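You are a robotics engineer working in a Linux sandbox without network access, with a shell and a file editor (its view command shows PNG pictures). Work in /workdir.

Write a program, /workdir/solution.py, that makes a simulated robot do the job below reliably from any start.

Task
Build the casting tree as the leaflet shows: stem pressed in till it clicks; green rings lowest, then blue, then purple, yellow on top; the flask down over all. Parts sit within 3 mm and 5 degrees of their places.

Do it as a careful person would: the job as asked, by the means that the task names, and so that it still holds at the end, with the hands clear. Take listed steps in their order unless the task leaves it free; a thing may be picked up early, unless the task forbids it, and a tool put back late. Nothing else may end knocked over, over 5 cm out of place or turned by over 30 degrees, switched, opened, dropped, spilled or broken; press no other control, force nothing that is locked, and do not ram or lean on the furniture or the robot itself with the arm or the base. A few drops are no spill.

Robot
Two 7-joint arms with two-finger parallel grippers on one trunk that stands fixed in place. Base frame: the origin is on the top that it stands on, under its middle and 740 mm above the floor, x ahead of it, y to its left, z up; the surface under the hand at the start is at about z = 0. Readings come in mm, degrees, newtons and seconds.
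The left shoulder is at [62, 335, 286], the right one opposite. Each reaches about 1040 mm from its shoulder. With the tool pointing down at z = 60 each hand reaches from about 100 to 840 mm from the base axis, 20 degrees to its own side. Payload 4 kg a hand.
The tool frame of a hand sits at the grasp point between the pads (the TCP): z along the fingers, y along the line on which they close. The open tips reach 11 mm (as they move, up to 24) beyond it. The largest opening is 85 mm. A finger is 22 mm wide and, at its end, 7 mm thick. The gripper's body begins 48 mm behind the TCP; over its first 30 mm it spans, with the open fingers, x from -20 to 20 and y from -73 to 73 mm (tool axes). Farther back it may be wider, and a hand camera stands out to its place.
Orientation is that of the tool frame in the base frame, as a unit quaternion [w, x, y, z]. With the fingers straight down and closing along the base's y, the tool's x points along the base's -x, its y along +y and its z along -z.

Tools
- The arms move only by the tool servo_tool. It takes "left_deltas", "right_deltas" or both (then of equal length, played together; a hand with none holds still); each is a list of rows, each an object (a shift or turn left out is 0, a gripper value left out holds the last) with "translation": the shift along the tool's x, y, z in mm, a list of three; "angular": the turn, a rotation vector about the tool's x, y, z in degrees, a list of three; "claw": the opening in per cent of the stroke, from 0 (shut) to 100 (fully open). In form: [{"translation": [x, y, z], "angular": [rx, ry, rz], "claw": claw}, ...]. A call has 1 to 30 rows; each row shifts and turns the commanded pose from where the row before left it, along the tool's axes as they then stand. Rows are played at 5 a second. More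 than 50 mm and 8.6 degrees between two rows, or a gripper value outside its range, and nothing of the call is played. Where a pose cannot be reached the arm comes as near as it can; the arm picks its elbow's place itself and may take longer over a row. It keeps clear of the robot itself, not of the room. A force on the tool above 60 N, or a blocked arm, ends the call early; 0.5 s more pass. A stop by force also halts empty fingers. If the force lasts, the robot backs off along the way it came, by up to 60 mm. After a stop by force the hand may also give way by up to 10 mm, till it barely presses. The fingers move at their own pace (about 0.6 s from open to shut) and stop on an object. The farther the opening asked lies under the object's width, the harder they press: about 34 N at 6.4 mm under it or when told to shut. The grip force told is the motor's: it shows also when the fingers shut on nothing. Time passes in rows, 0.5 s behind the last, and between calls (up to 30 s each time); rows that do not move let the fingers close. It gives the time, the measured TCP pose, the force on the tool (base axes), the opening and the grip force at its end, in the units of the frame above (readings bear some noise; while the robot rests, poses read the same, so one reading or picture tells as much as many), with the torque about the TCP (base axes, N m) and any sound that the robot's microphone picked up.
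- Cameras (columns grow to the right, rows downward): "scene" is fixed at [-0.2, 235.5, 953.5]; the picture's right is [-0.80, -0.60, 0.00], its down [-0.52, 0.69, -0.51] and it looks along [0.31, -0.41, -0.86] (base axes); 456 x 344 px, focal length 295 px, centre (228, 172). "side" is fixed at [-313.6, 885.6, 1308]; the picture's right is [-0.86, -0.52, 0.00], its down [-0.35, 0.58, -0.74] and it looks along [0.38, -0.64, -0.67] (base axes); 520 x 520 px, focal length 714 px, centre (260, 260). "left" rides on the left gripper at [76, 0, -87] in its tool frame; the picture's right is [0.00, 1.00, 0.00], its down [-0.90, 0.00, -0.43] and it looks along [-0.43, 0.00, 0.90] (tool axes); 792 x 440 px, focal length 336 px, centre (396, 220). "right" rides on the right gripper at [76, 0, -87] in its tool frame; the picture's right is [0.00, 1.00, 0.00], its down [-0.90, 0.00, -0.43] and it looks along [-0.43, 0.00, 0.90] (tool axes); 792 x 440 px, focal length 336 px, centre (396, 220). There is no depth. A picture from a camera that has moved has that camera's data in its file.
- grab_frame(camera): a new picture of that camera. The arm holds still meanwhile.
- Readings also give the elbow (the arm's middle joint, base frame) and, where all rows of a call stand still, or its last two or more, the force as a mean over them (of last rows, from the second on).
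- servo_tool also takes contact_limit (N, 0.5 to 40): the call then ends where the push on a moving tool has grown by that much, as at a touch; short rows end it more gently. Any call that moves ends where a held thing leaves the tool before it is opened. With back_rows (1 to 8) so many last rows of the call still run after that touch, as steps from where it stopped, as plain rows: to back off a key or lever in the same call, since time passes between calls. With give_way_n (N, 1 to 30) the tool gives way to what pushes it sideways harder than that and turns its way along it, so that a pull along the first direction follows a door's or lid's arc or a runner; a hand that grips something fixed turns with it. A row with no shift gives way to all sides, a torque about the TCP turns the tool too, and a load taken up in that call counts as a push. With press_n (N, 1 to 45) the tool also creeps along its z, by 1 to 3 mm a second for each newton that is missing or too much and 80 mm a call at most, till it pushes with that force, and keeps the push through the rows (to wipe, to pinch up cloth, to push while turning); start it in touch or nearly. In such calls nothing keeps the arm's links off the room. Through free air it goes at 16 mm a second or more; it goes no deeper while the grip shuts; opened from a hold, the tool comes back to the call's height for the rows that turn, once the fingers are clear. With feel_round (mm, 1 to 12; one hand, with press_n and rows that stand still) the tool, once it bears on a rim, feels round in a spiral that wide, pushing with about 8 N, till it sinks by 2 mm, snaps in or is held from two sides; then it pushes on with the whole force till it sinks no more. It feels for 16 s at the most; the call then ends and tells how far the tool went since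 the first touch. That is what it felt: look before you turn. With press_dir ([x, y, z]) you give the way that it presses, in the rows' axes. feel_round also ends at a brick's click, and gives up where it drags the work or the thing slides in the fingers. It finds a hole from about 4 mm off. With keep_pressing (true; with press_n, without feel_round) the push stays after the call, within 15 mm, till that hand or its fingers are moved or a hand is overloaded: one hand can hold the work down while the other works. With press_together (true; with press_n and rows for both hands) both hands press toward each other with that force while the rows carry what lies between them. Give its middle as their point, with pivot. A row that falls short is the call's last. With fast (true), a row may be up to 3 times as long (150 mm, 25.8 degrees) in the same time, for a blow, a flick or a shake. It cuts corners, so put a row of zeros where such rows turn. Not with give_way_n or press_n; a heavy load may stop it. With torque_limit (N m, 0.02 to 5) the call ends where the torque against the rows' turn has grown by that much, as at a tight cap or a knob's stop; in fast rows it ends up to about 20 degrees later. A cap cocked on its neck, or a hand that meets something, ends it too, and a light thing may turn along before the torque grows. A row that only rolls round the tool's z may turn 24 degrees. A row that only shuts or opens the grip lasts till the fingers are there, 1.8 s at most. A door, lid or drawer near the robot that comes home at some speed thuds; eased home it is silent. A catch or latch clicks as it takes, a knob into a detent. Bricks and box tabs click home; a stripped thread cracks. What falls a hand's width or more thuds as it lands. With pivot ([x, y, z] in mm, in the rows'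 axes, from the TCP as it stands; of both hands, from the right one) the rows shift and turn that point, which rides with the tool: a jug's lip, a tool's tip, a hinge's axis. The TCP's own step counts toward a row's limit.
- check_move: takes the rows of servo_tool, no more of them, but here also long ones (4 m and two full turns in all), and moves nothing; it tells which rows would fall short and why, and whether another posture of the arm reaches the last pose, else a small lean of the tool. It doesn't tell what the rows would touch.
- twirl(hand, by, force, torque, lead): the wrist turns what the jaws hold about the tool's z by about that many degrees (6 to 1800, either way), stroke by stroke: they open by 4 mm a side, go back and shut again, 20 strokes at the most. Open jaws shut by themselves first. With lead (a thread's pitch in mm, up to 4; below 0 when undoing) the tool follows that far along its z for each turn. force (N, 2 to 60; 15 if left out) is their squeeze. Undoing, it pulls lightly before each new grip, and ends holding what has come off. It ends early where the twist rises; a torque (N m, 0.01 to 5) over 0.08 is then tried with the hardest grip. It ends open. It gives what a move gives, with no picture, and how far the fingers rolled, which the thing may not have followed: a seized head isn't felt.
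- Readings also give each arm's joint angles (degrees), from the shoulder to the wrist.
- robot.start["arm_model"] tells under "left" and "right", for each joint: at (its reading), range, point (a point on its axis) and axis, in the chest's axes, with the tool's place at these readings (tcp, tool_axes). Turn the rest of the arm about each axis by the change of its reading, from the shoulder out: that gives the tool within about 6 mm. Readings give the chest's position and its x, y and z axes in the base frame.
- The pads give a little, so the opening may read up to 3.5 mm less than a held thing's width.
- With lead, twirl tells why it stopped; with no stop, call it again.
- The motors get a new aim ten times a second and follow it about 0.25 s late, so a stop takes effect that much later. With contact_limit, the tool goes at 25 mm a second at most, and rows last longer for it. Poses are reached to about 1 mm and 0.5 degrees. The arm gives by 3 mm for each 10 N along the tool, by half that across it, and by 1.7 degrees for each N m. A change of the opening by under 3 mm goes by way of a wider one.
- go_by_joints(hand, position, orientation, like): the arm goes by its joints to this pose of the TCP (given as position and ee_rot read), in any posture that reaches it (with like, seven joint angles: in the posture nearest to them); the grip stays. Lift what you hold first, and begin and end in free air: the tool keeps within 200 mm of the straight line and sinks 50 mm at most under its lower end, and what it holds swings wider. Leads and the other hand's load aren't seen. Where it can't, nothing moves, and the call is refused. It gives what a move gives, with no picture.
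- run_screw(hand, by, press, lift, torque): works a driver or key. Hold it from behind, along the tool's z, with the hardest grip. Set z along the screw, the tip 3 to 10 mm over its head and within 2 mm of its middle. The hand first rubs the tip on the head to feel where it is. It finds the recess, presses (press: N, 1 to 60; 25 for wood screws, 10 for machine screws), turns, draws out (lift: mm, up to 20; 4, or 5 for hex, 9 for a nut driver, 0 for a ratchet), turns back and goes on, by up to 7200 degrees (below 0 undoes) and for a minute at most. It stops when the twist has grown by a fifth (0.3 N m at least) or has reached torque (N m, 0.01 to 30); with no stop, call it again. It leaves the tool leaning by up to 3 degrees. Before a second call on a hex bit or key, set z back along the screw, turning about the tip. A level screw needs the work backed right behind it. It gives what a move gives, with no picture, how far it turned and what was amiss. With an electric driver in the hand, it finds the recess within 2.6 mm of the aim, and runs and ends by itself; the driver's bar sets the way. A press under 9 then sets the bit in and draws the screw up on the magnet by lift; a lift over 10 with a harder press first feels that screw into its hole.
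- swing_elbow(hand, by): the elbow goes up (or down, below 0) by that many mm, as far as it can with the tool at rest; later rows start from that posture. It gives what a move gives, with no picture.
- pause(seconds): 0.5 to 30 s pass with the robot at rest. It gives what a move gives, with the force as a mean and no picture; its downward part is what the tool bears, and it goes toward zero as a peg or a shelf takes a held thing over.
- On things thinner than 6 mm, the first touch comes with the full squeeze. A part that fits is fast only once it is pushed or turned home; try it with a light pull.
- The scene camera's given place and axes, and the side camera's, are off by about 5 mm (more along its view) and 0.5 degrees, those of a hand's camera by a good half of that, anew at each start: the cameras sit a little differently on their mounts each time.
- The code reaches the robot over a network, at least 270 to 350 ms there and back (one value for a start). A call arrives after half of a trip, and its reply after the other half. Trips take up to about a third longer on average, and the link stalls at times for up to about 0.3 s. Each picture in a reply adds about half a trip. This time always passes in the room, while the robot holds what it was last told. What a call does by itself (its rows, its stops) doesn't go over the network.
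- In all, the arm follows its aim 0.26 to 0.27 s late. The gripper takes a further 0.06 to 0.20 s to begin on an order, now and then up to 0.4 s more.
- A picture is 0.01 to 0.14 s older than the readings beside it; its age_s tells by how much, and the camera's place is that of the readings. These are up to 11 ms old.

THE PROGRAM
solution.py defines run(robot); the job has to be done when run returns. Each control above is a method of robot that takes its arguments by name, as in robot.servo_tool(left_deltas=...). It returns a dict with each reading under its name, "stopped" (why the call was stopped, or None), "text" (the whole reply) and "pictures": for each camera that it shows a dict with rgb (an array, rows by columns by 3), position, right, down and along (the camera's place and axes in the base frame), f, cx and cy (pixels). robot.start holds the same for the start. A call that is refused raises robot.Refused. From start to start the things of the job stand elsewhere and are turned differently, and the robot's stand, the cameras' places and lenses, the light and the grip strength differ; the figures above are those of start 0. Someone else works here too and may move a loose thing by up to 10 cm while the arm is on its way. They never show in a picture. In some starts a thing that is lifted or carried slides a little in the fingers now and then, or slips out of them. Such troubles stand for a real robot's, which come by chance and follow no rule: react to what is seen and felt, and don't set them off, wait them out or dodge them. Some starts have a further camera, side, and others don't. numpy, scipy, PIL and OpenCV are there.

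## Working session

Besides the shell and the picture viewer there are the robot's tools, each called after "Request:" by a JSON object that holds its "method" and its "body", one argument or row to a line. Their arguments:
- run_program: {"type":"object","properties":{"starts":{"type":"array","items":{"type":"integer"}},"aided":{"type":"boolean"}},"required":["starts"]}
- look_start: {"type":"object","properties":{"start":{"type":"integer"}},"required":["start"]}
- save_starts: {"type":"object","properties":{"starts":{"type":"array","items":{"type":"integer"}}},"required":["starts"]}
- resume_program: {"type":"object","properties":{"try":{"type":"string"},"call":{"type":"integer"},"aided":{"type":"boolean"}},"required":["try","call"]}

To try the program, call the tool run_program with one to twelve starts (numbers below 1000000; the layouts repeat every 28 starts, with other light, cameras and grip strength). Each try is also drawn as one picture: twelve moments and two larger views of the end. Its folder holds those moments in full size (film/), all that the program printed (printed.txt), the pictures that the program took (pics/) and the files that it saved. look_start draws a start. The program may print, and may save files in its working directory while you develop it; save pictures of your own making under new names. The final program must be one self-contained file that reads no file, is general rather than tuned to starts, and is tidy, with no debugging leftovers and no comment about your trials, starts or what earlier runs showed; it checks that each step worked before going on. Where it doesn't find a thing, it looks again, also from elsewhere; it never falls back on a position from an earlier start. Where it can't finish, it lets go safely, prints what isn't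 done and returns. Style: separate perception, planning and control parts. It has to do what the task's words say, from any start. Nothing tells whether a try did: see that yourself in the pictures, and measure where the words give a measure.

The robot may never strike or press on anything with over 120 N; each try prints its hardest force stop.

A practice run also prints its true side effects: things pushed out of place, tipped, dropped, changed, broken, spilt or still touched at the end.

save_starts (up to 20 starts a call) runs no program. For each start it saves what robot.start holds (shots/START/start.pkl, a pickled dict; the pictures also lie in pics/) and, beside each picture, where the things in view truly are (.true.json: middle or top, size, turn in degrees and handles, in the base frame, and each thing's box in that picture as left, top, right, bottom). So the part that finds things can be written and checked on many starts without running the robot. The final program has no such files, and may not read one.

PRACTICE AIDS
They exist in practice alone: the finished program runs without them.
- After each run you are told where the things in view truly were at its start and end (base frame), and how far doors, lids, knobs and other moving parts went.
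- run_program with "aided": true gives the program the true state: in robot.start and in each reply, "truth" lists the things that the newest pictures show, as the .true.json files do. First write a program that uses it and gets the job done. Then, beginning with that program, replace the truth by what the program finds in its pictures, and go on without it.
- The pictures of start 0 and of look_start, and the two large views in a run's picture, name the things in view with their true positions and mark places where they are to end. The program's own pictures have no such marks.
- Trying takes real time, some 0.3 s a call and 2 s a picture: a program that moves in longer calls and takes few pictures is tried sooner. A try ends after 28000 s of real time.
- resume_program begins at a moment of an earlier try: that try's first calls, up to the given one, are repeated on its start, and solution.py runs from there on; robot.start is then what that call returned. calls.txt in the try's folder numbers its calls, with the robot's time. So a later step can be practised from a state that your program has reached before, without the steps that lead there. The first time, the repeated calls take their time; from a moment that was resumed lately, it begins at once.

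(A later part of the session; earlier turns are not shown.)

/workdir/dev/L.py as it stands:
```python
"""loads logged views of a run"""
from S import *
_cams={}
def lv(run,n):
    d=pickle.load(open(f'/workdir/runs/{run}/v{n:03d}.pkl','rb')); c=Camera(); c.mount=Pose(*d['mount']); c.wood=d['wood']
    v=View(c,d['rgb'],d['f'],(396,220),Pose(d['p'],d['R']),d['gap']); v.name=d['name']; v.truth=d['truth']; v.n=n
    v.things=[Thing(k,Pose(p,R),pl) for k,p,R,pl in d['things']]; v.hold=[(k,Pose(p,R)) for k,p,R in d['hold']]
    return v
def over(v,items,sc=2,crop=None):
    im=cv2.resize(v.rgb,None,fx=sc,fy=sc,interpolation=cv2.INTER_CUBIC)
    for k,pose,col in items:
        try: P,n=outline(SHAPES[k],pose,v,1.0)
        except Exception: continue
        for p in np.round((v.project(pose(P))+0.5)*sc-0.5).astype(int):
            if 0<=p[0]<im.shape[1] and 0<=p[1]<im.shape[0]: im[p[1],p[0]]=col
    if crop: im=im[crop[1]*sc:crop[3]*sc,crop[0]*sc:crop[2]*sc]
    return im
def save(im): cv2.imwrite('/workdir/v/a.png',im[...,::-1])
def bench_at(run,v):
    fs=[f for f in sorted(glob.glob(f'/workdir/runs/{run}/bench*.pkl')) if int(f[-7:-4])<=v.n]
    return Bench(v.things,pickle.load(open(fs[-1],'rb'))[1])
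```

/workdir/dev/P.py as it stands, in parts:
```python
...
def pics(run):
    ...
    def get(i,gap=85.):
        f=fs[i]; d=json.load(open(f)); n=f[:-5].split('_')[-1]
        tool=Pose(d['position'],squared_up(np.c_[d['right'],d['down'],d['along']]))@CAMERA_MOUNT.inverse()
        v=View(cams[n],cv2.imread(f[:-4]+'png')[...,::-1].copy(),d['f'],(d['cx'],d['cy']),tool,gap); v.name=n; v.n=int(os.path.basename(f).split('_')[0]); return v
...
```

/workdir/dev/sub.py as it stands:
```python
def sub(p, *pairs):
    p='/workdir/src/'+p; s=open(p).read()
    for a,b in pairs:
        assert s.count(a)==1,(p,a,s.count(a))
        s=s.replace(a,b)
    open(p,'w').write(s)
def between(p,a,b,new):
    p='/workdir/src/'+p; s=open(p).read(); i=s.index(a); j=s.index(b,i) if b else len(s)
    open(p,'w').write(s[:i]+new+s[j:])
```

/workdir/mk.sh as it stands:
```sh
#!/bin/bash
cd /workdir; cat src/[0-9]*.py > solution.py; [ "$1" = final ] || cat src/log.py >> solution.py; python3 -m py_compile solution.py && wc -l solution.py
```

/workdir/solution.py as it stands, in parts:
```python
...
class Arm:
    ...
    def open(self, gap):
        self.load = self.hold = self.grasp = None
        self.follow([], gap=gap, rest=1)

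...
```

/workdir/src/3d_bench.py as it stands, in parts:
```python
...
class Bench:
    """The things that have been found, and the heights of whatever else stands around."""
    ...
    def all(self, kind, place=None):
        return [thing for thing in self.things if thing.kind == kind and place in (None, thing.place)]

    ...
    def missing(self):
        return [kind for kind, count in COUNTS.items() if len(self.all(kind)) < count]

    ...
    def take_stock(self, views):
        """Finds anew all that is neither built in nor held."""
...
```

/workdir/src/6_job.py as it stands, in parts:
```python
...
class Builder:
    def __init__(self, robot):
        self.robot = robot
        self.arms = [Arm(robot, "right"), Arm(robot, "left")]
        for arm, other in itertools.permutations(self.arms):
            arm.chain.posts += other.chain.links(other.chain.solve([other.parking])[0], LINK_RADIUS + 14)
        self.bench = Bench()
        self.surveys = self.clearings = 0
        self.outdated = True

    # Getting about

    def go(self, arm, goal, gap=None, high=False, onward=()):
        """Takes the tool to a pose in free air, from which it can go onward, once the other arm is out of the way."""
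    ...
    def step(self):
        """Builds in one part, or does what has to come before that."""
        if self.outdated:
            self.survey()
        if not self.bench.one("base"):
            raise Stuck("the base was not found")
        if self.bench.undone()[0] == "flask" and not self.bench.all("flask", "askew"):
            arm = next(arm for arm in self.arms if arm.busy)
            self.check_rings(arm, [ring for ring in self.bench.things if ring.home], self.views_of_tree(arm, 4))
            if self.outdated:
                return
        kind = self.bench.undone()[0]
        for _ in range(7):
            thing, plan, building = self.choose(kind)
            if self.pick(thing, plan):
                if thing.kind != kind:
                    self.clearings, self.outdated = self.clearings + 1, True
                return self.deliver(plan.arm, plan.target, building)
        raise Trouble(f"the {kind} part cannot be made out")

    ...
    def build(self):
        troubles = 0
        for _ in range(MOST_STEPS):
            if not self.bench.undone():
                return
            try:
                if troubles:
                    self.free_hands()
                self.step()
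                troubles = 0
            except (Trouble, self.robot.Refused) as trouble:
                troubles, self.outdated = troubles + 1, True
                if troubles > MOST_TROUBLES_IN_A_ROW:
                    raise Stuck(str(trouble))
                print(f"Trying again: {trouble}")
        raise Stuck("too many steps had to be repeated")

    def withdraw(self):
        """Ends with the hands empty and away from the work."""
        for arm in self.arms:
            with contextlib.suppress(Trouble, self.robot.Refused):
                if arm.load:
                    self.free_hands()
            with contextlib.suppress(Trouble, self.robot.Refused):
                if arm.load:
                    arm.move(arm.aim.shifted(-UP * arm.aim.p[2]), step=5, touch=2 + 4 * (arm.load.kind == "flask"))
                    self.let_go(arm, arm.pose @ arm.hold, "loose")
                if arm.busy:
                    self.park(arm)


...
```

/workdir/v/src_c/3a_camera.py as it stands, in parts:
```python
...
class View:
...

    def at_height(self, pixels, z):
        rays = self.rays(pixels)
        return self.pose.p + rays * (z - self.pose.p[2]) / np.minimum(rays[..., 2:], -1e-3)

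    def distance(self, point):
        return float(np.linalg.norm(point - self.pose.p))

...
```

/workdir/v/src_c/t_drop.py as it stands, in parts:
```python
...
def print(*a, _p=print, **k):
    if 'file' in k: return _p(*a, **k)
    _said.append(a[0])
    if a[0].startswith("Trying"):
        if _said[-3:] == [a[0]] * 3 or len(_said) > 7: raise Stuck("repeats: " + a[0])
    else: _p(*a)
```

```bash
cd /workdir; ./mk.sh final; awk 'length>120{print FILENAME":"FNR": "length}' solution.py; python3 -m pyflakes solution.py 2>&1 | head; python3 - <<'E'
import ast,re
s=open('/workdir/solution.py').read(); t=ast.parse(s); names=set()
for n in ast.walk(t):
    if isinstance(n,(ast.FunctionDef,ast.ClassDef)): names.add(n.name)
for n in t.body:
    if isinstance(n,ast.Assign):
        for x in ast.walk(n.targets[0]):
            if isinstance(x,ast.Name): names.add(x.id)
print([n for n in names if len(re.findall(r'\b'+n+r'\b',s))<2])
E
grep -n "open(\|pickle\|truth" solution.py
```

```text
2003 solution.py
python3.13: No module named pyflakes
['__call__', 'at_height', '__matmul__']
1546:    def open(self, gap):
1793:        arm.open(opening(arm.width))
1961:                arm.open(max(arm.gap + 8, 20) if arm.gap < 30 else arm.gap)
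```

```bash
cd /workdir/dev; export OMP_NUM_THREADS=1 OPENBLAS_NUM_THREADS=1; python3 - <<'E'
from sub import *
between('3a_camera.py','    def at_height(','    def distance(','')
sub('6_job.py',
('arm = next(arm for arm in self.arms if arm.busy)','arm = max(self.arms, key=lambda arm: arm.busy)'),
('''        self.outdated = True

    # Getting about''','''        self.outdated = True
        # A fit breaks down with one of the last two where a picture shows too little.
        self.setbacks = (Trouble, robot.Refused, ValueError, cv2.error)

    # Getting about'''),
('except (Trouble, self.robot.Refused) as trouble:','except self.setbacks as trouble:'))
s=open('/workdir/src/6_job.py').read().replace('contextlib.suppress(Trouble, self.robot.Refused)','contextlib.suppress(*self.setbacks)').replace('''        self.robot = robot
        self.arms''','''        self.arms'''); open('/workdir/src/6_job.py','w').write(s)
E
grep -n "self.robot" ../src/6_job.py; python3 dry.py 2; cd ..; ./mk.sh final; cp solution.py v/final_b.py; rm -rf v/src_d; cp -r src v/src_d; tail -45 solution.py
```

```text
2 sl2 gl5 gr5 gr5 gl4 bl5 bl5 br5 br3 pr4 pr4 pr5 pr3 yr6 fr2 short 0 sim 1165 cpu 24
2000 solution.py
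                if arm.load:
                    arm.load.place = "loose"
                arm.open(max(arm.gap + 8, 20) if arm.gap < 30 else arm.gap)
                if arm.aim.p[2] < CEILING:
                    arm.move(backed(arm.aim, 30), step=6)

    def build(self):
        troubles = 0
        for _ in range(MOST_STEPS):
            if not self.bench.undone():
                return
            try:
                if troubles:
                    self.free_hands()
                self.step()
                troubles = 0
            except self.setbacks as trouble:
                troubles, self.outdated = troubles + 1, True
                if troubles > MOST_TROUBLES_IN_A_ROW:
                    raise Stuck(str(trouble))
                print(f"Trying again: {trouble}")
        raise Stuck("too many steps had to be repeated")

    def withdraw(self):
        """Ends with the hands empty and away from the work."""
        for arm in self.arms:
            with contextlib.suppress(*self.setbacks):
                if arm.load:
                    self.free_hands()
            with contextlib.suppress(*self.setbacks):
                if arm.load:
                    arm.move(arm.aim.shifted(-UP * arm.aim.p[2]), step=5, touch=2 + 4 * (arm.load.kind == "flask"))
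                    self.let_go(arm, arm.pose @ arm.hold, "loose")
                if arm.busy:
                    self.park(arm)


def run(robot):
    builder = Builder(robot)
    try:
        builder.build()
        print("The casting tree is built.")
    except Stuck as reason:
        print(f"Not finished, as {reason}. Still to be built in: {', '.join(builder.bench.undone())}.")
    builder.withdraw()
```

Request:
{"method": "run_program", "body": {
  "starts": [422,427,428,429,430,432,433,434,435,436,437,438]
}}

```text
start 422: the program did not end by itself; ended at 100 s after 69 calls; force stops 0; side effects: none; picture: runs/027_start422/film.png
truly, at the start (base frame, mm): signet ring pattern middle [152.0, 87.0, 26.0], turned -54.0 degrees; signet ring pattern middle [172.0, 50.0, 26.0], turned -66.0 degrees; signet ring pattern middle [193.0, 14.0, 26.0], turned -58.0 degrees; signet ring pattern middle [214.0, -23.0, 26.0], turned -70.0 degrees; plain band pattern middle [192.0, 109.0, 25.0], turned -54.0 degrees; plain band pattern middle [213.0, 73.0, 25.0], turned -66.0 degrees; plain band pattern middle [233.0, 36.0, 25.0], turned -58.0 degrees; plain band pattern middle [254.0, 0.0, 25.0], turned -70.0 degrees; claw ring pattern middle [319.0, -293.0, 26.0], turned -57.0 degrees; claw ring pattern middle [338.0, -330.0, 26.0], turned -69.0 degrees; claw ring pattern middle [357.0, -368.0, 26.0], turned -61.0 degrees; claw ring pattern middle [376.0, -405.0, 26.0], turned -73.0 degrees; crest ring pattern middle [453.0, -189.0, 4.0], turned 1.0 degrees; casting flask middle [329.0, -510.0, 76.0], turned 92.0 degrees; wax stem middle [443.0, -113.0, 58.0], turned -138.0 degrees; drilled block middle [368.0, -339.0, 8.0], turned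 -64.0 degrees
truly, at the end (base frame, mm): signet ring pattern middle [152.0, 87.0, 26.0], turned -54.0 degrees; signet ring pattern middle [172.0, 50.0, 26.0], turned -66.0 degrees; signet ring pattern middle [193.0, 14.0, 26.0], turned -58.0 degrees; signet ring pattern middle [214.0, -23.0, 26.0], turned -70.0 degrees; plain band pattern middle [192.0, 109.0, 25.0], turned -54.0 degrees; plain band pattern middle [213.0, 73.0, 25.0], turned -66.0 degrees; plain band pattern middle [233.0, 36.0, 25.0], turned -58.0 degrees; plain band pattern middle [254.0, 0.0, 25.0], turned -70.0 degrees; claw ring pattern middle [319.0, -293.0, 26.0], turned -57.0 degrees; claw ring pattern middle [338.0, -330.0, 26.0], turned -69.0 degrees; claw ring pattern middle [357.0, -368.0, 26.0], turned -61.0 degrees; crest ring pattern middle [453.0, -189.0, 4.0], turned 1.0 degrees; casting flask middle [329.0, -510.0, 76.0], turned 92.0 degrees; wax stem middle [443.0, -113.0, 58.0], turned -138.0 degrees; window frame middle [389.0, 295.0, 6.0], turned -90.0 degrees; window frame middle [269.0, 295.0, 6.0], turned -90.0 degrees

start 427: the program ran to its end; ended at 1411 s after 804 calls; force stops 0; side effects: none; picture: runs/027_start427/film.png
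truly, at the start (base frame, mm): signet ring pattern middle [216.0, 232.0, 26.0], turned -71.0 degrees; signet ring pattern middle [225.0, 191.0, 26.0], turned -83.0 degrees; signet ring pattern middle [234.0, 150.0, 26.0], turned -75.0 degrees; signet ring pattern middle [243.0, 109.0, 26.0], turned -87.0 degrees; plain band pattern middle [261.0, 242.0, 25.0], turned -71.0 degrees; plain band pattern middle [270.0, 201.0, 25.0], turned -83.0 degrees; plain band pattern middle [279.0, 160.0, 25.0], turned -75.0 degrees; plain band pattern middle [288.0, 119.0, 25.0], turned -87.0 degrees; claw ring pattern middle [215.0, -159.0, 26.0], turned -77.0 degrees; claw ring pattern middle [219.0, -200.0, 26.0], turned -89.0 degrees; claw ring pattern middle [224.0, -242.0, 26.0], turned -81.0 degrees; claw ring pattern middle [229.0, -284.0, 26.0], turned -93.0 degrees; crest ring pattern middle [42.0, -136.0, 4.0], turned -105.0 degrees; casting flask middle [385.0, -258.0, 76.0], turned 157.0 degrees; wax stem middle [387.0, -40.0, 58.0], turned 176.0 degrees; casting tree leaflet middle [546.0, 133.0, 133.0], turned -91.0 degrees
truly, at the end (base frame, mm): signet ring pattern middle [282.0, -18.0, 86.0], turned -43.0 degrees; signet ring pattern middle [281.0, 17.0, 86.0], turned -134.0 degrees; signet ring pattern middle [316.0, -18.0, 86.0], turned -137.0 degrees; signet ring pattern middle [316.0, 18.0, 86.0], turned 137.0 degrees; plain band pattern middle [322.0, 0.0, 112.0], turned 91.0 degrees; plain band pattern middle [299.0, -23.0, 113.0], turned 0.0 degrees; plain band pattern middle [299.0, 23.0, 113.0], turned -179.0 degrees; plain band pattern middle [276.0, 0.0, 112.0], turned -88.0 degrees; claw ring pattern middle [316.0, -17.0, 140.0], turned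 44.0 degrees; claw ring pattern middle [282.0, 18.0, 140.0], turned 44.0 degrees; claw ring pattern middle [282.0, -17.0, 140.0], turned -44.0 degrees; claw ring pattern middle [316.0, 17.0, 140.0], turned 135.0 degrees; crest ring pattern middle [299.0, 0.0, 165.0], turned 1.0 degrees; casting flask middle [299.0, 0.0, 110.0], turned 52.0 degrees; wax stem middle [299.0, 0.0, 96.0], turned 90.0 degrees; mailer left lid wing middle [330.0, -600.0, 2.0], turned to 0.0 degrees (shut 90.0, open 0.0)
truly, parts that move: mailer left lid wing turns from 90 (shut) to 0 (open) degrees: 0 at the start, 0 to 0 on the way, 0 at the end
The casting tree is built.

start 428: the program ran to its end; ended at 1769 s after 1047 calls; force stops 0; side effects: none; picture: runs/027_start428/film.png
truly, at the start (base frame, mm): signet ring pattern middle [255.0, 243.0, 26.0], turned -84.0 degrees; signet ring pattern middle [254.0, 201.0, 26.0], turned -96.0 degrees; signet ring pattern middle [254.0, 159.0, 26.0], turned -88.0 degrees; signet ring pattern middle [253.0, 117.0, 26.0], turned -100.0 degrees; plain band pattern middle [301.0, 242.0, 25.0], turned -84.0 degrees; plain band pattern middle [300.0, 200.0, 25.0], turned -96.0 degrees; plain band pattern middle [300.0, 158.0, 25.0], turned -88.0 degrees; plain band pattern middle [299.0, 116.0, 25.0], turned -100.0 degrees; claw ring pattern middle [188.0, -192.0, 26.0], turned -56.0 degrees; claw ring pattern middle [206.0, -229.0, 26.0], turned -68.0 degrees; claw ring pattern middle [225.0, -267.0, 26.0], turned -60.0 degrees; claw ring pattern middle [244.0, -304.0, 26.0], turned -72.0 degrees; crest ring pattern middle [235.0, -3.0, 4.0], turned -99.0 degrees; casting flask middle [441.0, -128.0, 76.0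], turned 59.0 degrees; wax stem middle [154.0, 70.0, 58.0], turned 26.0 degrees; casting tree leaflet middle [623.0, -50.0, 133.0], turned -90.0 degrees
truly, at the end (base frame, mm): signet ring pattern middle [366.0, -67.0, 86.0], turned 45.0 degrees; signet ring pattern middle [366.0, -32.0, 86.0], turned 137.0 degrees; signet ring pattern middle [332.0, -68.0, 86.0], turned -43.0 degrees; signet ring pattern middle [332.0, -32.0, 86.0], turned -137.0 degrees; plain band pattern middle [373.0, -50.0, 112.0], turned 94.0 degrees; plain band pattern middle [326.0, -50.0, 112.0], turned -88.0 degrees; plain band pattern middle [349.0, -73.0, 113.0], turned 1.0 degrees; plain band pattern middle [349.0, -27.0, 113.0], turned 180.0 degrees; claw ring pattern middle [332.0, -67.0, 140.0], turned -44.0 degrees; claw ring pattern middle [366.0, -33.0, 140.0], turned 135.0 degrees; claw ring pattern middle [366.0, -68.0, 140.0], turned 44.0 degrees; claw ring pattern middle [332.0, -33.0, 140.0], turned 44.0 degrees; crest ring pattern middle [349.0, -49.0, 165.0], turned 180.0 degrees; casting flask middle [349.0, -49.0, 110.0], turned 30.0 degrees; wax stem middle [349.0, -50.0, 96.0], turned -90.0 degrees; green case middle [359.0, -555.0, 13.0], turned -87.0 degrees
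Trying again: no hand can get at the blue ring that sits askew
Trying again: no hand can get at the blue ring that sits askew
Trying again: no hand can get at the blue ring that sits askew
The casting tree is built.

start 429: the program ran to its end; ended at 1584 s after 895 calls; force stops 0; side effects: none; picture: runs/027_start429/film.png
truly, at the start (base frame, mm): signet ring pattern middle [185.0, 197.0, 26.0], turned -74.0 degrees; signet ring pattern middle [191.0, 155.0, 26.0], turned -86.0 degrees; signet ring pattern middle [197.0, 114.0, 26.0], turned -78.0 degrees; signet ring pattern middle [203.0, 72.0, 26.0], turned -90.0 degrees; plain band pattern middle [236.0, 162.0, 25.0], turned -86.0 degrees; plain band pattern middle [243.0, 121.0, 25.0], turned -78.0 degrees; plain band pattern middle [249.0, 79.0, 25.0], turned -90.0 degrees; claw ring pattern middle [114.0, -99.0, 26.0], turned -94.0 degrees; claw ring pattern middle [106.0, -140.0, 26.0], turned -106.0 degrees; claw ring pattern middle [98.0, -182.0, 26.0], turned -98.0 degrees; claw ring pattern middle [90.0, -223.0, 26.0], turned -110.0 degrees; crest ring pattern middle [180.0, -19.0, 4.0], turned -83.0 degrees; casting flask middle [389.0, -244.0, 76.0], turned -152.0 degrees; wax stem middle [387.0, -96.0, 58.0], turned 28.0 degrees; casting tree leaflet middle [573.0, -50.0, 133.0], turned -90.0 degrees; stem rest middle [369.0, 100.0, 9.0], turned -90.0 degrees
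truly, at the end (base frame, mm): signet ring pattern middle [282.0, -68.0, 86.0], turned -43.0 degrees; signet ring pattern middle [282.0, -33.0, 86.0], turned 45.0 degrees; signet ring pattern middle [316.0, -68.0, 86.0], turned -137.0 degrees; signet ring pattern middle [316.0, -32.0, 86.0], turned 137.0 degrees; plain band pattern middle [276.0, -50.0, 112.0], turned 90.0 degrees; plain band pattern middle [299.0, -27.0, 113.0], turned 179.0 degrees; plain band pattern middle [299.0, -73.0, 113.0], turned -179.0 degrees; plain band pattern middle [323.0, -50.0, 112.0], turned 89.0 degrees; claw ring pattern middle [316.0, -67.0, 140.0], turned 44.0 degrees; claw ring pattern middle [282.0, -67.0, 140.0], turned -44.0 degrees; claw ring pattern middle [316.0, -33.0, 140.0], turned 136.0 degrees; claw ring pattern middle [282.0, -32.0, 140.0], turned -136.0 degrees; crest ring pattern middle [299.0, -50.0, 165.0], turned -3.0 degrees; casting flask middle [298.0, -51.0, 110.0], turned 15.0 degrees; wax stem middle [299.0, -50.0, 96.0], turned 90.0 degrees; green case middle [309.0, -555.0, 13.0], turned -87.0 degrees
truly, parts that move: mailer left lid wing turns from 90 (shut) to 0 (open) degrees: 0 at the start, 0 to 0 on the way, 0 at the end
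The casting tree is built.

start 430: the program ran to its end; ended at 1653 s after 877 calls; force stops 0; side effects: none; picture: runs/027_start430/film.png
truly, at the start (base frame, mm): signet ring pattern middle [249.0, 252.0, 26.0], turned -107.0 degrees; signet ring pattern middle [232.0, 213.0, 26.0], turned -119.0 degrees; signet ring pattern middle [214.0, 175.0, 26.0], turned -111.0 degrees; signet ring pattern middle [197.0, 137.0, 26.0], turned -123.0 degrees; plain band pattern middle [291.0, 233.0, 25.0], turned -107.0 degrees; plain band pattern middle [273.0, 194.0, 25.0], turned -119.0 degrees; plain band pattern middle [256.0, 156.0, 25.0], turned -111.0 degrees; plain band pattern middle [239.0, 118.0, 25.0], turned -123.0 degrees; claw ring pattern middle [222.0, -187.0, 26.0], turned -86.0 degrees; claw ring pattern middle [219.0, -229.0, 26.0], turned -98.0 degrees; claw ring pattern middle [217.0, -271.0, 26.0], turned -90.0 degrees; claw ring pattern middle [215.0, -313.0, 26.0], turned -102.0 degrees; crest ring pattern middle [113.0, 13.0, 4.0], turned 71.0 degrees; casting flask middle [390.0, -183.0, 76.0], turned -103.0 degrees; wax stem middle [58.0, 91.0, 58.0], turned -8.0 degrees; casting tree leaflet middle [584.0, -27.0, 133.0], turned -90.0 degrees
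truly, at the end (base frame, mm): signet ring pattern middle [316.0, 18.0, 86.0], turned 137.0 degrees; signet ring pattern middle [316.0, -18.0, 86.0], turned 43.0 degrees; signet ring pattern middle [282.0, -18.0, 86.0], turned -43.0 degrees; signet ring pattern middle [282.0, 17.0, 86.0], turned -136.0 degrees; plain band pattern middle [276.0, 0.0, 112.0], turned -90.0 degrees; plain band pattern middle [322.0, 0.0, 112.0], turned 88.0 degrees; plain band pattern middle [299.0, 23.0, 113.0], turned -179.0 degrees; plain band pattern middle [299.0, -23.0, 113.0], turned 0.0 degrees; claw ring pattern middle [282.0, -17.0, 140.0], turned 135.0 degrees; claw ring pattern middle [316.0, 17.0, 140.0], turned 136.0 degrees; claw ring pattern middle [282.0, 18.0, 140.0], turned -136.0 degrees; claw ring pattern middle [316.0, -17.0, 140.0], turned 44.0 degrees; crest ring pattern middle [299.0, -1.0, 165.0], turned 179.0 degrees; casting flask middle [299.0, -1.0, 110.0], turned 136.0 degrees; wax stem middle [299.0, 0.0, 96.0], turned 90.0 degrees; mailer left lid wing middle [330.0, -600.0, 2.0], turned to 0.0 degrees (shut 90.0, open 0.0)
truly, parts that move: mailer left lid wing turns from 90 (shut) to 0 (open) degrees: 0 at the start, 0 to 0 on the way, 0 at the end
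The casting tree is built.

start 432: the program ran to its end; ended at 1668 s after 939 calls; force stops 0; side effects: none; picture: runs/027_start432/film.png
truly, at the start (base frame, mm): signet ring pattern middle [243.0, 82.0, 26.0], turned -73.0 degrees; signet ring pattern middle [250.0, 41.0, 26.0], turned -85.0 degrees; signet ring pattern middle [257.0, -1.0, 26.0], turned -77.0 degrees; signet ring pattern middle [264.0, -42.0, 26.0], turned -89.0 degrees; plain band pattern middle [289.0, 90.0, 25.0], turned -73.0 degrees; plain band pattern middle [296.0, 48.0, 25.0], turned -85.0 degrees; plain band pattern middle [303.0, 7.0, 25.0], turned -77.0 degrees; plain band pattern middle [310.0, -34.0, 25.0], turned -89.0 degrees; claw ring pattern middle [371.0, -300.0, 26.0], turned -112.0 degrees; claw ring pattern middle [350.0, -336.0, 26.0], turned -124.0 degrees; claw ring pattern middle [329.0, -373.0, 26.0], turned -116.0 degrees; claw ring pattern middle [309.0, -409.0, 26.0], turned -128.0 degrees; crest ring pattern middle [446.0, -202.0, 4.0], turned 57.0 degrees; casting flask middle [551.0, -449.0, 76.0], turned -11.0 degrees; wax stem middle [255.0, -110.0, 58.0], turned -67.0 degrees; drilled block middle [360.0, -366.0, 8.0], turned -119.0 degrees
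truly, at the end (base frame, mm): signet ring pattern middle [367.0, -166.0, 86.0], turned 47.0 degrees; signet ring pattern middle [332.0, -167.0, 86.0], turned -45.0 degrees; signet ring pattern middle [366.0, -132.0, 86.0], turned -45.0 degrees; signet ring pattern middle [331.0, -133.0, 86.0], turned -133.0 degrees; plain band pattern middle [372.0, -149.0, 113.0], turned 90.0 degrees; plain band pattern middle [349.0, -173.0, 112.0], turned 1.0 degrees; plain band pattern middle [349.0, -126.0, 112.0], turned 0.0 degrees; plain band pattern middle [326.0, -150.0, 113.0], turned -89.0 degrees; claw ring pattern middle [331.0, -133.0, 140.0], turned 46.0 degrees; claw ring pattern middle [366.0, -133.0, 140.0], turned -45.0 degrees; claw ring pattern middle [367.0, -167.0, 140.0], turned 46.0 degrees; claw ring pattern middle [332.0, -167.0, 140.0], turned -45.0 degrees; crest ring pattern middle [349.0, -151.0, 165.0], turned -180.0 degrees; casting flask middle [349.0, -149.0, 110.0], turned -27.0 degrees; wax stem middle [349.0, -150.0, 96.0], turned 1.0 degrees; green case middle [359.0, -655.0, 13.0], turned -87.0 degrees
The casting tree is built.

start 433: the program ran to its end; ended at 1469 s after 825 calls; force stops 0; side effects: none; picture: runs/027_start433/film.png
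truly, at the start (base frame, mm): signet ring pattern middle [276.0, 210.0, 26.0], turned -95.0 degrees; signet ring pattern middle [267.0, 169.0, 26.0], turned -107.0 degrees; signet ring pattern middle [259.0, 128.0, 26.0], turned -99.0 degrees; signet ring pattern middle [250.0, 87.0, 26.0], turned -111.0 degrees; plain band pattern middle [321.0, 201.0, 25.0], turned -95.0 degrees; plain band pattern middle [312.0, 160.0, 25.0], turned -107.0 degrees; plain band pattern middle [304.0, 119.0, 25.0], turned -99.0 degrees; plain band pattern middle [295.0, 78.0, 25.0], turned -111.0 degrees; claw ring pattern middle [136.0, -128.0, 26.0], turned -74.0 degrees; claw ring pattern middle [142.0, -169.0, 26.0], turned -86.0 degrees; claw ring pattern middle [149.0, -211.0, 26.0], turned -78.0 degrees; claw ring pattern middle [155.0, -252.0, 26.0], turned -90.0 degrees; crest ring pattern middle [434.0, -164.0, 4.0], turned 59.0 degrees; casting flask middle [469.0, -351.0, 76.0], turned 34.0 degrees; wax stem middle [248.0, -42.0, 58.0], turned 147.0 degrees; casting tree leaflet middle [593.0, -15.0, 133.0], turned -88.0 degrees
truly, at the end (base frame, mm): signet ring pattern middle [331.0, -67.0, 86.0], turned -47.0 degrees; signet ring pattern middle [366.0, -68.0, 86.0], turned 44.0 degrees; signet ring pattern middle [367.0, -33.0, 86.0], turned 134.0 degrees; signet ring pattern middle [332.0, -33.0, 86.0], turned -134.0 degrees; plain band pattern middle [372.0, -50.0, 113.0], turned 90.0 degrees; plain band pattern middle [326.0, -49.0, 113.0], turned -92.0 degrees; plain band pattern middle [350.0, -26.0, 112.0], turned 179.0 degrees; plain band pattern middle [349.0, -73.0, 112.0], turned -1.0 degrees; claw ring pattern middle [367.0, -33.0, 140.0], turned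 133.0 degrees; claw ring pattern middle [332.0, -33.0, 140.0], turned 45.0 degrees; claw ring pattern middle [366.0, -67.0, 140.0], turned 45.0 degrees; claw ring pattern middle [331.0, -66.0, 140.0], turned -47.0 degrees; crest ring pattern middle [349.0, -50.0, 165.0], turned 179.0 degrees; casting flask middle [349.0, -51.0, 110.0], turned -56.0 degrees; wax stem middle [349.0, -50.0, 96.0], turned 179.0 degrees; green case middle [359.0, -555.0, 13.0], turned -87.0 degrees
The casting tree is built.

start 434: the program ran to its end; ended at 1545 s after 861 calls; force stops 0; side effects: none; picture: runs/027_start434/film.png
truly, at the start (base frame, mm): signet ring pattern middle [175.0, 209.0, 26.0], turned -52.0 degrees; signet ring pattern middle [196.0, 173.0, 26.0], turned -64.0 degrees; signet ring pattern middle [218.0, 138.0, 26.0], turned -56.0 degrees; signet ring pattern middle [240.0, 102.0, 26.0], turned -68.0 degrees; plain band pattern middle [214.0, 233.0, 25.0], turned -52.0 degrees; plain band pattern middle [236.0, 197.0, 25.0], turned -64.0 degrees; plain band pattern middle [258.0, 162.0, 25.0], turned -56.0 degrees; plain band pattern middle [280.0, 126.0, 25.0], turned -68.0 degrees; claw ring pattern middle [274.0, -100.0, 26.0], turned -84.0 degrees; claw ring pattern middle [273.0, -142.0, 26.0], turned -96.0 degrees; claw ring pattern middle [273.0, -184.0, 26.0], turned -88.0 degrees; claw ring pattern middle [272.0, -226.0, 26.0], turned -100.0 degrees; crest ring pattern middle [169.0, -175.0, 4.0], turned 131.0 degrees; casting flask middle [452.0, -262.0, 76.0], turned -151.0 degrees; wax stem middle [181.0, -58.0, 58.0], turned -45.0 degrees; drilled block middle [296.0, -163.0, 8.0], turned -91.0 degrees
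truly, at the end (base frame, mm): signet ring pattern middle [366.0, 33.0, 86.0], turned -135.0 degrees; signet ring pattern middle [331.0, 67.0, 86.0], turned 47.0 degrees; signet ring pattern middle [331.0, 34.0, 86.0], turned 133.0 degrees; signet ring pattern middle [367.0, 67.0, 86.0], turned 134.0 degrees; plain band pattern middle [349.0, 27.0, 112.0], turned 177.0 degrees; plain band pattern middle [326.0, 51.0, 113.0], turned -92.0 degrees; plain band pattern middle [349.0, 74.0, 112.0], turned -1.0 degrees; plain band pattern middle [372.0, 50.0, 113.0], turned -92.0 degrees; claw ring pattern middle [331.0, 33.0, 140.0], turned -46.0 degrees; claw ring pattern middle [366.0, 33.0, 140.0], turned 45.0 degrees; claw ring pattern middle [332.0, 67.0, 140.0], turned -135.0 degrees; claw ring pattern middle [367.0, 67.0, 140.0], turned -46.0 degrees; crest ring pattern middle [348.0, 49.0, 165.0], turned 180.0 degrees; casting flask middle [348.0, 50.0, 110.0], turned 102.0 degrees; wax stem middle [349.0, 50.0, 96.0], turned 0.0 degrees; window frame middle [389.0, 495.0, 6.0], turned -90.0 degrees
The casting tree is built.

start 435: the program did not end by itself; ended at 100 s after 68 calls; force stops 0; side effects: none; picture: runs/027_start435/film.png
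truly, at the start (base frame, mm): signet ring pattern middle [181.0, 301.0, 26.0], turned -90.0 degrees; signet ring pattern middle [176.0, 260.0, 26.0], turned -102.0 degrees; signet ring pattern middle [170.0, 218.0, 26.0], turned -94.0 degrees; signet ring pattern middle [165.0, 176.0, 26.0], turned -106.0 degrees; plain band pattern middle [226.0, 296.0, 25.0], turned -90.0 degrees; plain band pattern middle [221.0, 254.0, 25.0], turned -102.0 degrees; plain band pattern middle [211.0, 171.0, 25.0], turned -106.0 degrees; claw ring pattern middle [203.0, -173.0, 26.0], turned -82.0 degrees; crest ring pattern middle [224.0, -244.0, 4.0], turned 26.0 degrees; casting flask middle [429.0, -235.0, 76.0], turned -161.0 degrees; wax stem middle [348.0, -62.0, 58.0], turned 110.0 degrees; thumb nut middle [484.0, 515.0, 8.0], turned 90.0 degrees; window frame middle [389.0, 495.0, 6.0], turned -90.0 degrees; casting tree leaflet middle [616.0, 30.0, 133.0], turned -91.0 degrees; thumb nut middle [484.0, 590.0, 8.0], turned 90.0 degrees; stem rest middle [419.0, 200.0, 9.0], turned -90.0 degrees
truly, at the end (base frame, mm): signet ring pattern middle [181.0, 301.0, 26.0], turned -90.0 degrees; signet ring pattern middle [176.0, 260.0, 26.0], turned -102.0 degrees; signet ring pattern middle [170.0, 218.0, 26.0], turned -94.0 degrees; signet ring pattern middle [165.0, 176.0, 26.0], turned -106.0 degrees; plain band pattern middle [226.0, 296.0, 25.0], turned -90.0 degrees; plain band pattern middle [221.0, 254.0, 25.0], turned -102.0 degrees; plain band pattern middle [216.0, 212.0, 25.0], turned -94.0 degrees; plain band pattern middle [211.0, 171.0, 25.0], turned -106.0 degrees; claw ring pattern middle [167.0, -52.0, 26.0], turned -66.0 degrees; claw ring pattern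 middle [179.0, -93.0, 26.0], turned -78.0 degrees; claw ring pattern middle [191.0, -133.0, 26.0], turned -70.0 degrees; claw ring pattern middle [203.0, -173.0, 26.0], turned -82.0 degrees; crest ring pattern middle [224.0, -244.0, 4.0], turned 26.0 degrees; casting flask middle [429.0, -235.0, 76.0], turned -161.0 degrees; wax stem middle [348.0, -62.0, 58.0], turned 110.0 degrees; stem rest middle [419.0, 200.0, 9.0], turned -90.0 degrees
truly, parts that move: mailer left lid wing turns from 90 (shut) to 0 (open) degrees: 0 at the start, 0 to 0 on the way, 0 at the end; mailer left back ear turns from 90 (shut) to 0 (open) degrees: 0 at the start, 0 to 0 on the way, 0 at the end; mailer back wall turns from 90 (shut) to 0 (open) degrees: -0 at the start, -0 to -0 on the way, -0 at the end; mailer lid turns from 90 (shut) to 0 (open) degrees: -0 at the start, -0 to -0 on the way, -0 at the end

start 436: the program ran to its end; ended at 1356 s after 753 calls; force stops 0; side effects: none; picture: runs/027_start436/film.png
truly, at the start (base frame, mm): signet ring pattern middle [183.0, 191.0, 26.0], turned -115.0 degrees; signet ring pattern middle [161.0, 156.0, 26.0], turned -127.0 degrees; signet ring pattern middle [139.0, 120.0, 26.0], turned -119.0 degrees; signet ring pattern middle [117.0, 84.0, 26.0], turned -131.0 degrees; plain band pattern middle [222.0, 167.0, 25.0], turned -115.0 degrees; plain band pattern middle [200.0, 132.0, 25.0], turned -127.0 degrees; plain band pattern middle [178.0, 96.0, 25.0], turned -119.0 degrees; plain band pattern middle [156.0, 60.0, 25.0], turned -131.0 degrees; claw ring pattern middle [216.0, -177.0, 26.0], turned -91.0 degrees; claw ring pattern middle [210.0, -219.0, 26.0], turned -103.0 degrees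; claw ring pattern middle [205.0, -260.0, 26.0], turned -95.0 degrees; claw ring pattern middle [199.0, -302.0, 26.0], turned -107.0 degrees; crest ring pattern middle [436.0, -248.0, 4.0], turned 1.0 degrees; casting flask middle [537.0, -370.0, 76.0], turned -179.0 degrees; wax stem middle [249.0, -74.0, 58.0], turned -155.0 degrees; stem rest middle [419.0, 100.0, 9.0], turned -90.0 degrees
truly, at the end (base frame, mm): signet ring pattern middle [332.0, -67.0, 86.0], turned -45.0 degrees; signet ring pattern middle [366.0, -68.0, 86.0], turned 43.0 degrees; signet ring pattern middle [366.0, -32.0, 86.0], turned 137.0 degrees; signet ring pattern middle [332.0, -32.0, 86.0], turned -136.0 degrees; plain band pattern middle [326.0, -50.0, 112.0], turned -89.0 degrees; plain band pattern middle [373.0, -50.0, 112.0], turned 89.0 degrees; plain band pattern middle [349.0, -73.0, 113.0], turned 179.0 degrees; plain band pattern middle [349.0, -26.0, 113.0], turned -180.0 degrees; claw ring pattern middle [332.0, -32.0, 140.0], turned -136.0 degrees; claw ring pattern middle [366.0, -33.0, 140.0], turned 135.0 degrees; claw ring pattern middle [366.0, -67.0, 140.0], turned 44.0 degrees; crest ring pattern middle [349.0, -50.0, 165.0], turned -180.0 degrees; casting flask middle [348.0, -50.0, 110.0], turned -89.0 degrees; wax stem middle [349.0, -50.0, 96.0], turned 90.0 degrees; green case middle [359.0, -555.0, 13.0], turned -87.0 degrees; blue case middle [279.0, -550.0, 13.0], turned -94.0 degrees
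The casting tree is built.

start 437: the program ran to its end; ended at 1639 s after 914 calls; force stops 0; side effects: none; picture: runs/027_start437/film.png
truly, at the start (base frame, mm): signet ring pattern middle [252.0, 123.0, 26.0], turned -70.0 degrees; signet ring pattern middle [262.0, 82.0, 26.0], turned -82.0 degrees; signet ring pattern middle [271.0, 41.0, 26.0], turned -74.0 degrees; signet ring pattern middle [281.0, 1.0, 26.0], turned -86.0 degrees; plain band pattern middle [297.0, 134.0, 25.0], turned -70.0 degrees; plain band pattern middle [307.0, 93.0, 25.0], turned -82.0 degrees; plain band pattern middle [316.0, 52.0, 25.0], turned -74.0 degrees; plain band pattern middle [326.0, 11.0, 25.0], turned -86.0 degrees; claw ring pattern middle [169.0, -206.0, 26.0], turned -86.0 degrees; claw ring pattern middle [167.0, -248.0, 26.0], turned -98.0 degrees; claw ring pattern middle [165.0, -290.0, 26.0], turned -90.0 degrees; claw ring pattern middle [163.0, -332.0, 26.0], turned -102.0 degrees; crest ring pattern middle [469.0, -139.0, 4.0], turned 51.0 degrees; casting flask middle [441.0, -433.0, 76.0], turned 116.0 degrees; wax stem middle [361.0, -309.0, 58.0], turned 40.0 degrees; stem rest middle [419.0, 0.0, 9.0], turned -90.0 degrees
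truly, at the end (base frame, mm): signet ring pattern middle [331.0, -167.0, 86.0], turned -47.0 degrees; signet ring pattern middle [331.0, -133.0, 86.0], turned -133.0 degrees; signet ring pattern middle [366.0, -133.0, 86.0], turned 135.0 degrees; signet ring pattern middle [367.0, -166.0, 86.0], turned 47.0 degrees; plain band pattern middle [326.0, -150.0, 113.0], turned -92.0 degrees; plain band pattern middle [349.0, -173.0, 112.0], turned 180.0 degrees; plain band pattern middle [349.0, -126.0, 112.0], turned 0.0 degrees; plain band pattern middle [372.0, -150.0, 113.0], turned 88.0 degrees; claw ring pattern middle [367.0, -133.0, 140.0], turned 134.0 degrees; claw ring pattern middle [366.0, -167.0, 140.0], turned 46.0 degrees; claw ring pattern middle [332.0, -133.0, 140.0], turned -134.0 degrees; claw ring pattern middle [332.0, -167.0, 140.0], turned -46.0 degrees; crest ring pattern middle [349.0, -150.0, 165.0], turned 179.0 degrees; casting flask middle [349.0, -149.0, 110.0], turned -140.0 degrees; wax stem middle [349.0, -150.0, 96.0], turned 0.0 degrees; green case middle [359.0, -655.0, 13.0], turned -87.0 degrees
The casting tree is built.

start 438: the program ran to its end; ended at 1920 s after 1120 calls; force stops 0; side effects: none; picture: runs/027_start438/film.png
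truly, at the start (base frame, mm): signet ring pattern middle [191.0, 193.0, 26.0], turned -81.0 degrees; signet ring pattern middle [193.0, 151.0, 26.0], turned -93.0 degrees; signet ring pattern middle [195.0, 109.0, 26.0], turned -85.0 degrees; signet ring pattern middle [196.0, 67.0, 26.0], turned -97.0 degrees; plain band pattern middle [237.0, 195.0, 25.0], turned -81.0 degrees; plain band pattern middle [239.0, 153.0, 25.0], turned -93.0 degrees; plain band pattern middle [241.0, 111.0, 25.0], turned -85.0 degrees; plain band pattern middle [242.0, 69.0, 25.0], turned -97.0 degrees; claw ring pattern middle [155.0, -159.0, 26.0], turned -61.0 degrees; claw ring pattern middle [171.0, -198.0, 26.0], turned -73.0 degrees; claw ring pattern middle [188.0, -237.0, 26.0], turned -65.0 degrees; claw ring pattern middle [204.0, -276.0, 26.0], turned -77.0 degrees; crest ring pattern middle [325.0, 25.0, 4.0], turned -62.0 degrees; casting flask middle [337.0, -398.0, 76.0], turned -77.0 degrees; wax stem middle [109.0, 2.0, 58.0], turned -56.0 degrees; casting tree leaflet middle [497.0, -54.0, 133.0], turned -91.0 degrees
truly, at the end (base frame, mm): signet ring pattern middle [266.0, -33.0, 86.0], turned 135.0 degrees; signet ring pattern middle [231.0, -33.0, 86.0], turned -133.0 degrees; signet ring pattern middle [266.0, -67.0, 86.0], turned -135.0 degrees; signet ring pattern middle [231.0, -67.0, 86.0], turned -47.0 degrees; plain band pattern middle [249.0, -73.0, 112.0], turned 2.0 degrees; plain band pattern middle [249.0, -26.0, 112.0], turned -177.0 degrees; plain band pattern middle [272.0, -50.0, 113.0], turned -90.0 degrees; plain band pattern middle [226.0, -50.0, 113.0], turned -90.0 degrees; claw ring pattern middle [266.0, -33.0, 140.0], turned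 -46.0 degrees; claw ring pattern middle [232.0, -67.0, 140.0], turned -46.0 degrees; claw ring pattern middle [231.0, -33.0, 140.0], turned -134.0 degrees; claw ring pattern middle [267.0, -67.0, 140.0], turned 46.0 degrees; crest ring pattern middle [249.0, -50.0, 165.0], turned 0.0 degrees; casting flask middle [250.0, -50.0, 110.0], turned -77.0 degrees; wax stem middle [249.0, -50.0, 96.0], turned 0.0 degrees; mailer leaflet middle [508.0, -755.0, 133.0], turned -90.0 degrees
The casting tree is built.
```

```bash
cd /workdir/runs; for s in 422 435; do echo == $s; ls -la 027_start$s | head -20; cat 027_start$s/printed.txt; tail -4 027_start$s/calls.txt; ls 027_start$s/pics | wc -l; done; sed -n 66,72p 027_start427/calls.txt; ls -la --time-style=full-iso 027_start*/printed.txt 027_start*/calls.txt | awk '{print $7,$9}' | cut -c1-8,19- ; cat ../dev/P.py
```

```text
== 422
total 1636
drwxr-xr-x   4 agent agent    4096 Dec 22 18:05 .
drwxr-xr-x 101 agent agent    4096 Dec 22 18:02 ..
-rw-r--r--   1 agent agent    1298 Jan  1  1970 calls.txt
drwxr-xr-x   2 agent agent    4096 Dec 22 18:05 film
-rw-r--r--   1 agent agent 1554035 Jan  1  1970 film.png
drwxr-xr-x   2 agent agent    4096 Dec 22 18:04 pics
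-rw-r--r--   1 agent agent       0 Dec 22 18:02 printed.txt
-rw-r--r--   1 agent agent   97754 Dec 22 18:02 solution.py
66 96.5 s servo_tool
67 97.7 s pause
68 99.0 s pause
69 99.3 s grab_frame
32
== 435
total 1496
drwxr-xr-x   4 agent agent    4096 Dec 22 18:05 .
drwxr-xr-x 101 agent agent    4096 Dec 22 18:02 ..
-rw-r--r--   1 agent agent    1280 Jan  1  1970 calls.txt
drwxr-xr-x   2 agent agent    4096 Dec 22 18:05 film
-rw-r--r--   1 agent agent 1409842 Jan  1  1970 film.png
drwxr-xr-x   2 agent agent    4096 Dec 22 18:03 pics
-rw-r--r--   1 agent agent       0 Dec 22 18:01 printed.txt
-rw-r--r--   1 agent agent   97754 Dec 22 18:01 solution.py
65 96.2 s servo_tool
66 97.5 s pause
67 98.9 s pause
68 99.2 s grab_frame
32
66 101.0 s check_move
67 103.6 s servo_tool
68 104.9 s pause
69 106.3 s pause
70 106.6 s grab_frame
71 136.9 s check_move
72 139.8 s servo_tool
00:00:00 027_start422/calls.txt
18:02:33 027_start422/printed.txt
00:00:00 027_start427/calls.txt
18:25:58 027_start427/printed.txt
00:00:00 027_start428/calls.txt
18:31:24 027_start428/printed.txt
00:00:00 027_start429/calls.txt
18:29:16 027_start429/printed.txt
00:00:00 027_start430/calls.txt
18:29:49 027_start430/printed.txt
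00:00:00 027_start432/calls.txt
18:30:48 027_start432/printed.txt
00:00:00 027_start433/calls.txt
18:26:43 027_start433/printed.txt
00:00:00 027_start434/calls.txt
18:28:29 027_start434/printed.txt
00:00:00 027_start435/calls.txt
18:01:51 027_start435/printed.txt
00:00:00 027_start436/calls.txt
18:25:37 027_start436/printed.txt
00:00:00 027_start437/calls.txt
18:28:38 027_start437/printed.txt
00:00:00 027_start438/calls.txt
18:34:02 027_start438/printed.txt
"""loads the pictures of a run without logger"""
from L import *
import json
def pics(run):
    fs=sorted((f for f in glob.glob(f'/workdir/runs/{run}/pics/*.json') if not os.path.basename(f).startswith('000_')),key=lambda f:int(os.path.basename(f).split('_')[0]))
    cams={n:Camera() for n in('left','right')}
    def get(i,gap=85.):
        f=fs[i]; d=json.load(open(f)); n=f[:-5].split('_')[-1]
        tool=Pose(d['position'],squared_up(np.c_[d['right'],d['down'],d['along']]))@CAMERA_MOUNT.inverse()
        v=View(cams[n],cv2.imread(f[:-4]+'png')[...,::-1].copy(),d['f'],(d['cx'],d['cy']),tool,gap); v.name=n; v.n=int(os.path.basename(f).split('_')[0]); return v
    first=[get(i) for i in range(12)]
    for n in cams: calibrate([v for v in first if v.name==n])
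    return get,len(fs)
```

```bash
cd /workdir/dev; export OMP_NUM_THREADS=1 OPENBLAS_NUM_THREADS=1; cat > t87.py <<'E'
import faulthandler; faulthandler.enable()
import resource,sys,S
from P import *
def mem(): return resource.getrusage(resource.RUSAGE_SELF).ru_maxrss//1024
run=sys.argv[1]; t0=time.time(); get,n=pics(run); print(run,n,'cal %.0fs'%(time.time()-t0),mem(),'MB',flush=True)
V=[get(i) for i in range(12)]; b=Bench(); f=Bench.find
def find(self,kind,*a):
    t0=time.time(); f(self,kind,*a); print('  ',kind,'%.1fs'%(time.time()-t0),mem(),'MB',len(self.all(kind)),flush=True)
Bench.find=find
b.take_stock(V); print('missing',b.missing(),mem(),'MB %.0fs'%(time.time()-t0))
E
(python3 t87.py 027_start422 > /tmp/a.txt 2>&1 & python3 t87.py 027_start435 > /tmp/b.txt 2>&1; wait); cat /tmp/a.txt /tmp/b.txt; free -m; cat /sys/fs/cgroup/memory.max /sys/fs/cgroup/memory.peak /sys/fs/cgroup/memory.events 2>/dev/null; nproc; dmesg 2>/dev/null | tail -5; ls /workdir/runs/027_start422/pics | tail -4
```

```text
027_start422 12 cal 2s 236 MB
   flask 0.7s 247 MB 1
   base 1.0s 299 MB 1
   stem 1.0s 315 MB 1
   green 2.4s 430 MB 4
   blue 13.0s 443 MB 4
   purple 2.7s 464 MB 4
   yellow 13.9s 507 MB 1
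missing [] 507 MB 37s
027_start435 12 cal 2s 235 MB
   flask 0.8s 250 MB 1
   base 0.9s 301 MB 1
   stem 1.0s 317 MB 1
   green 2.9s 432 MB 4
   blue 7.7s 445 MB 4
   purple 9.0s 467 MB 4
   yellow 1.7s 480 MB 1
missing [] 480 MB 27s
               total        used        free      shared  buff/cache   available
Mem:            3984         352        3472          13         393        3632
Swap:              0           0           0
1
078_left.json
078_left.png
084_left.json
084_left.png
```

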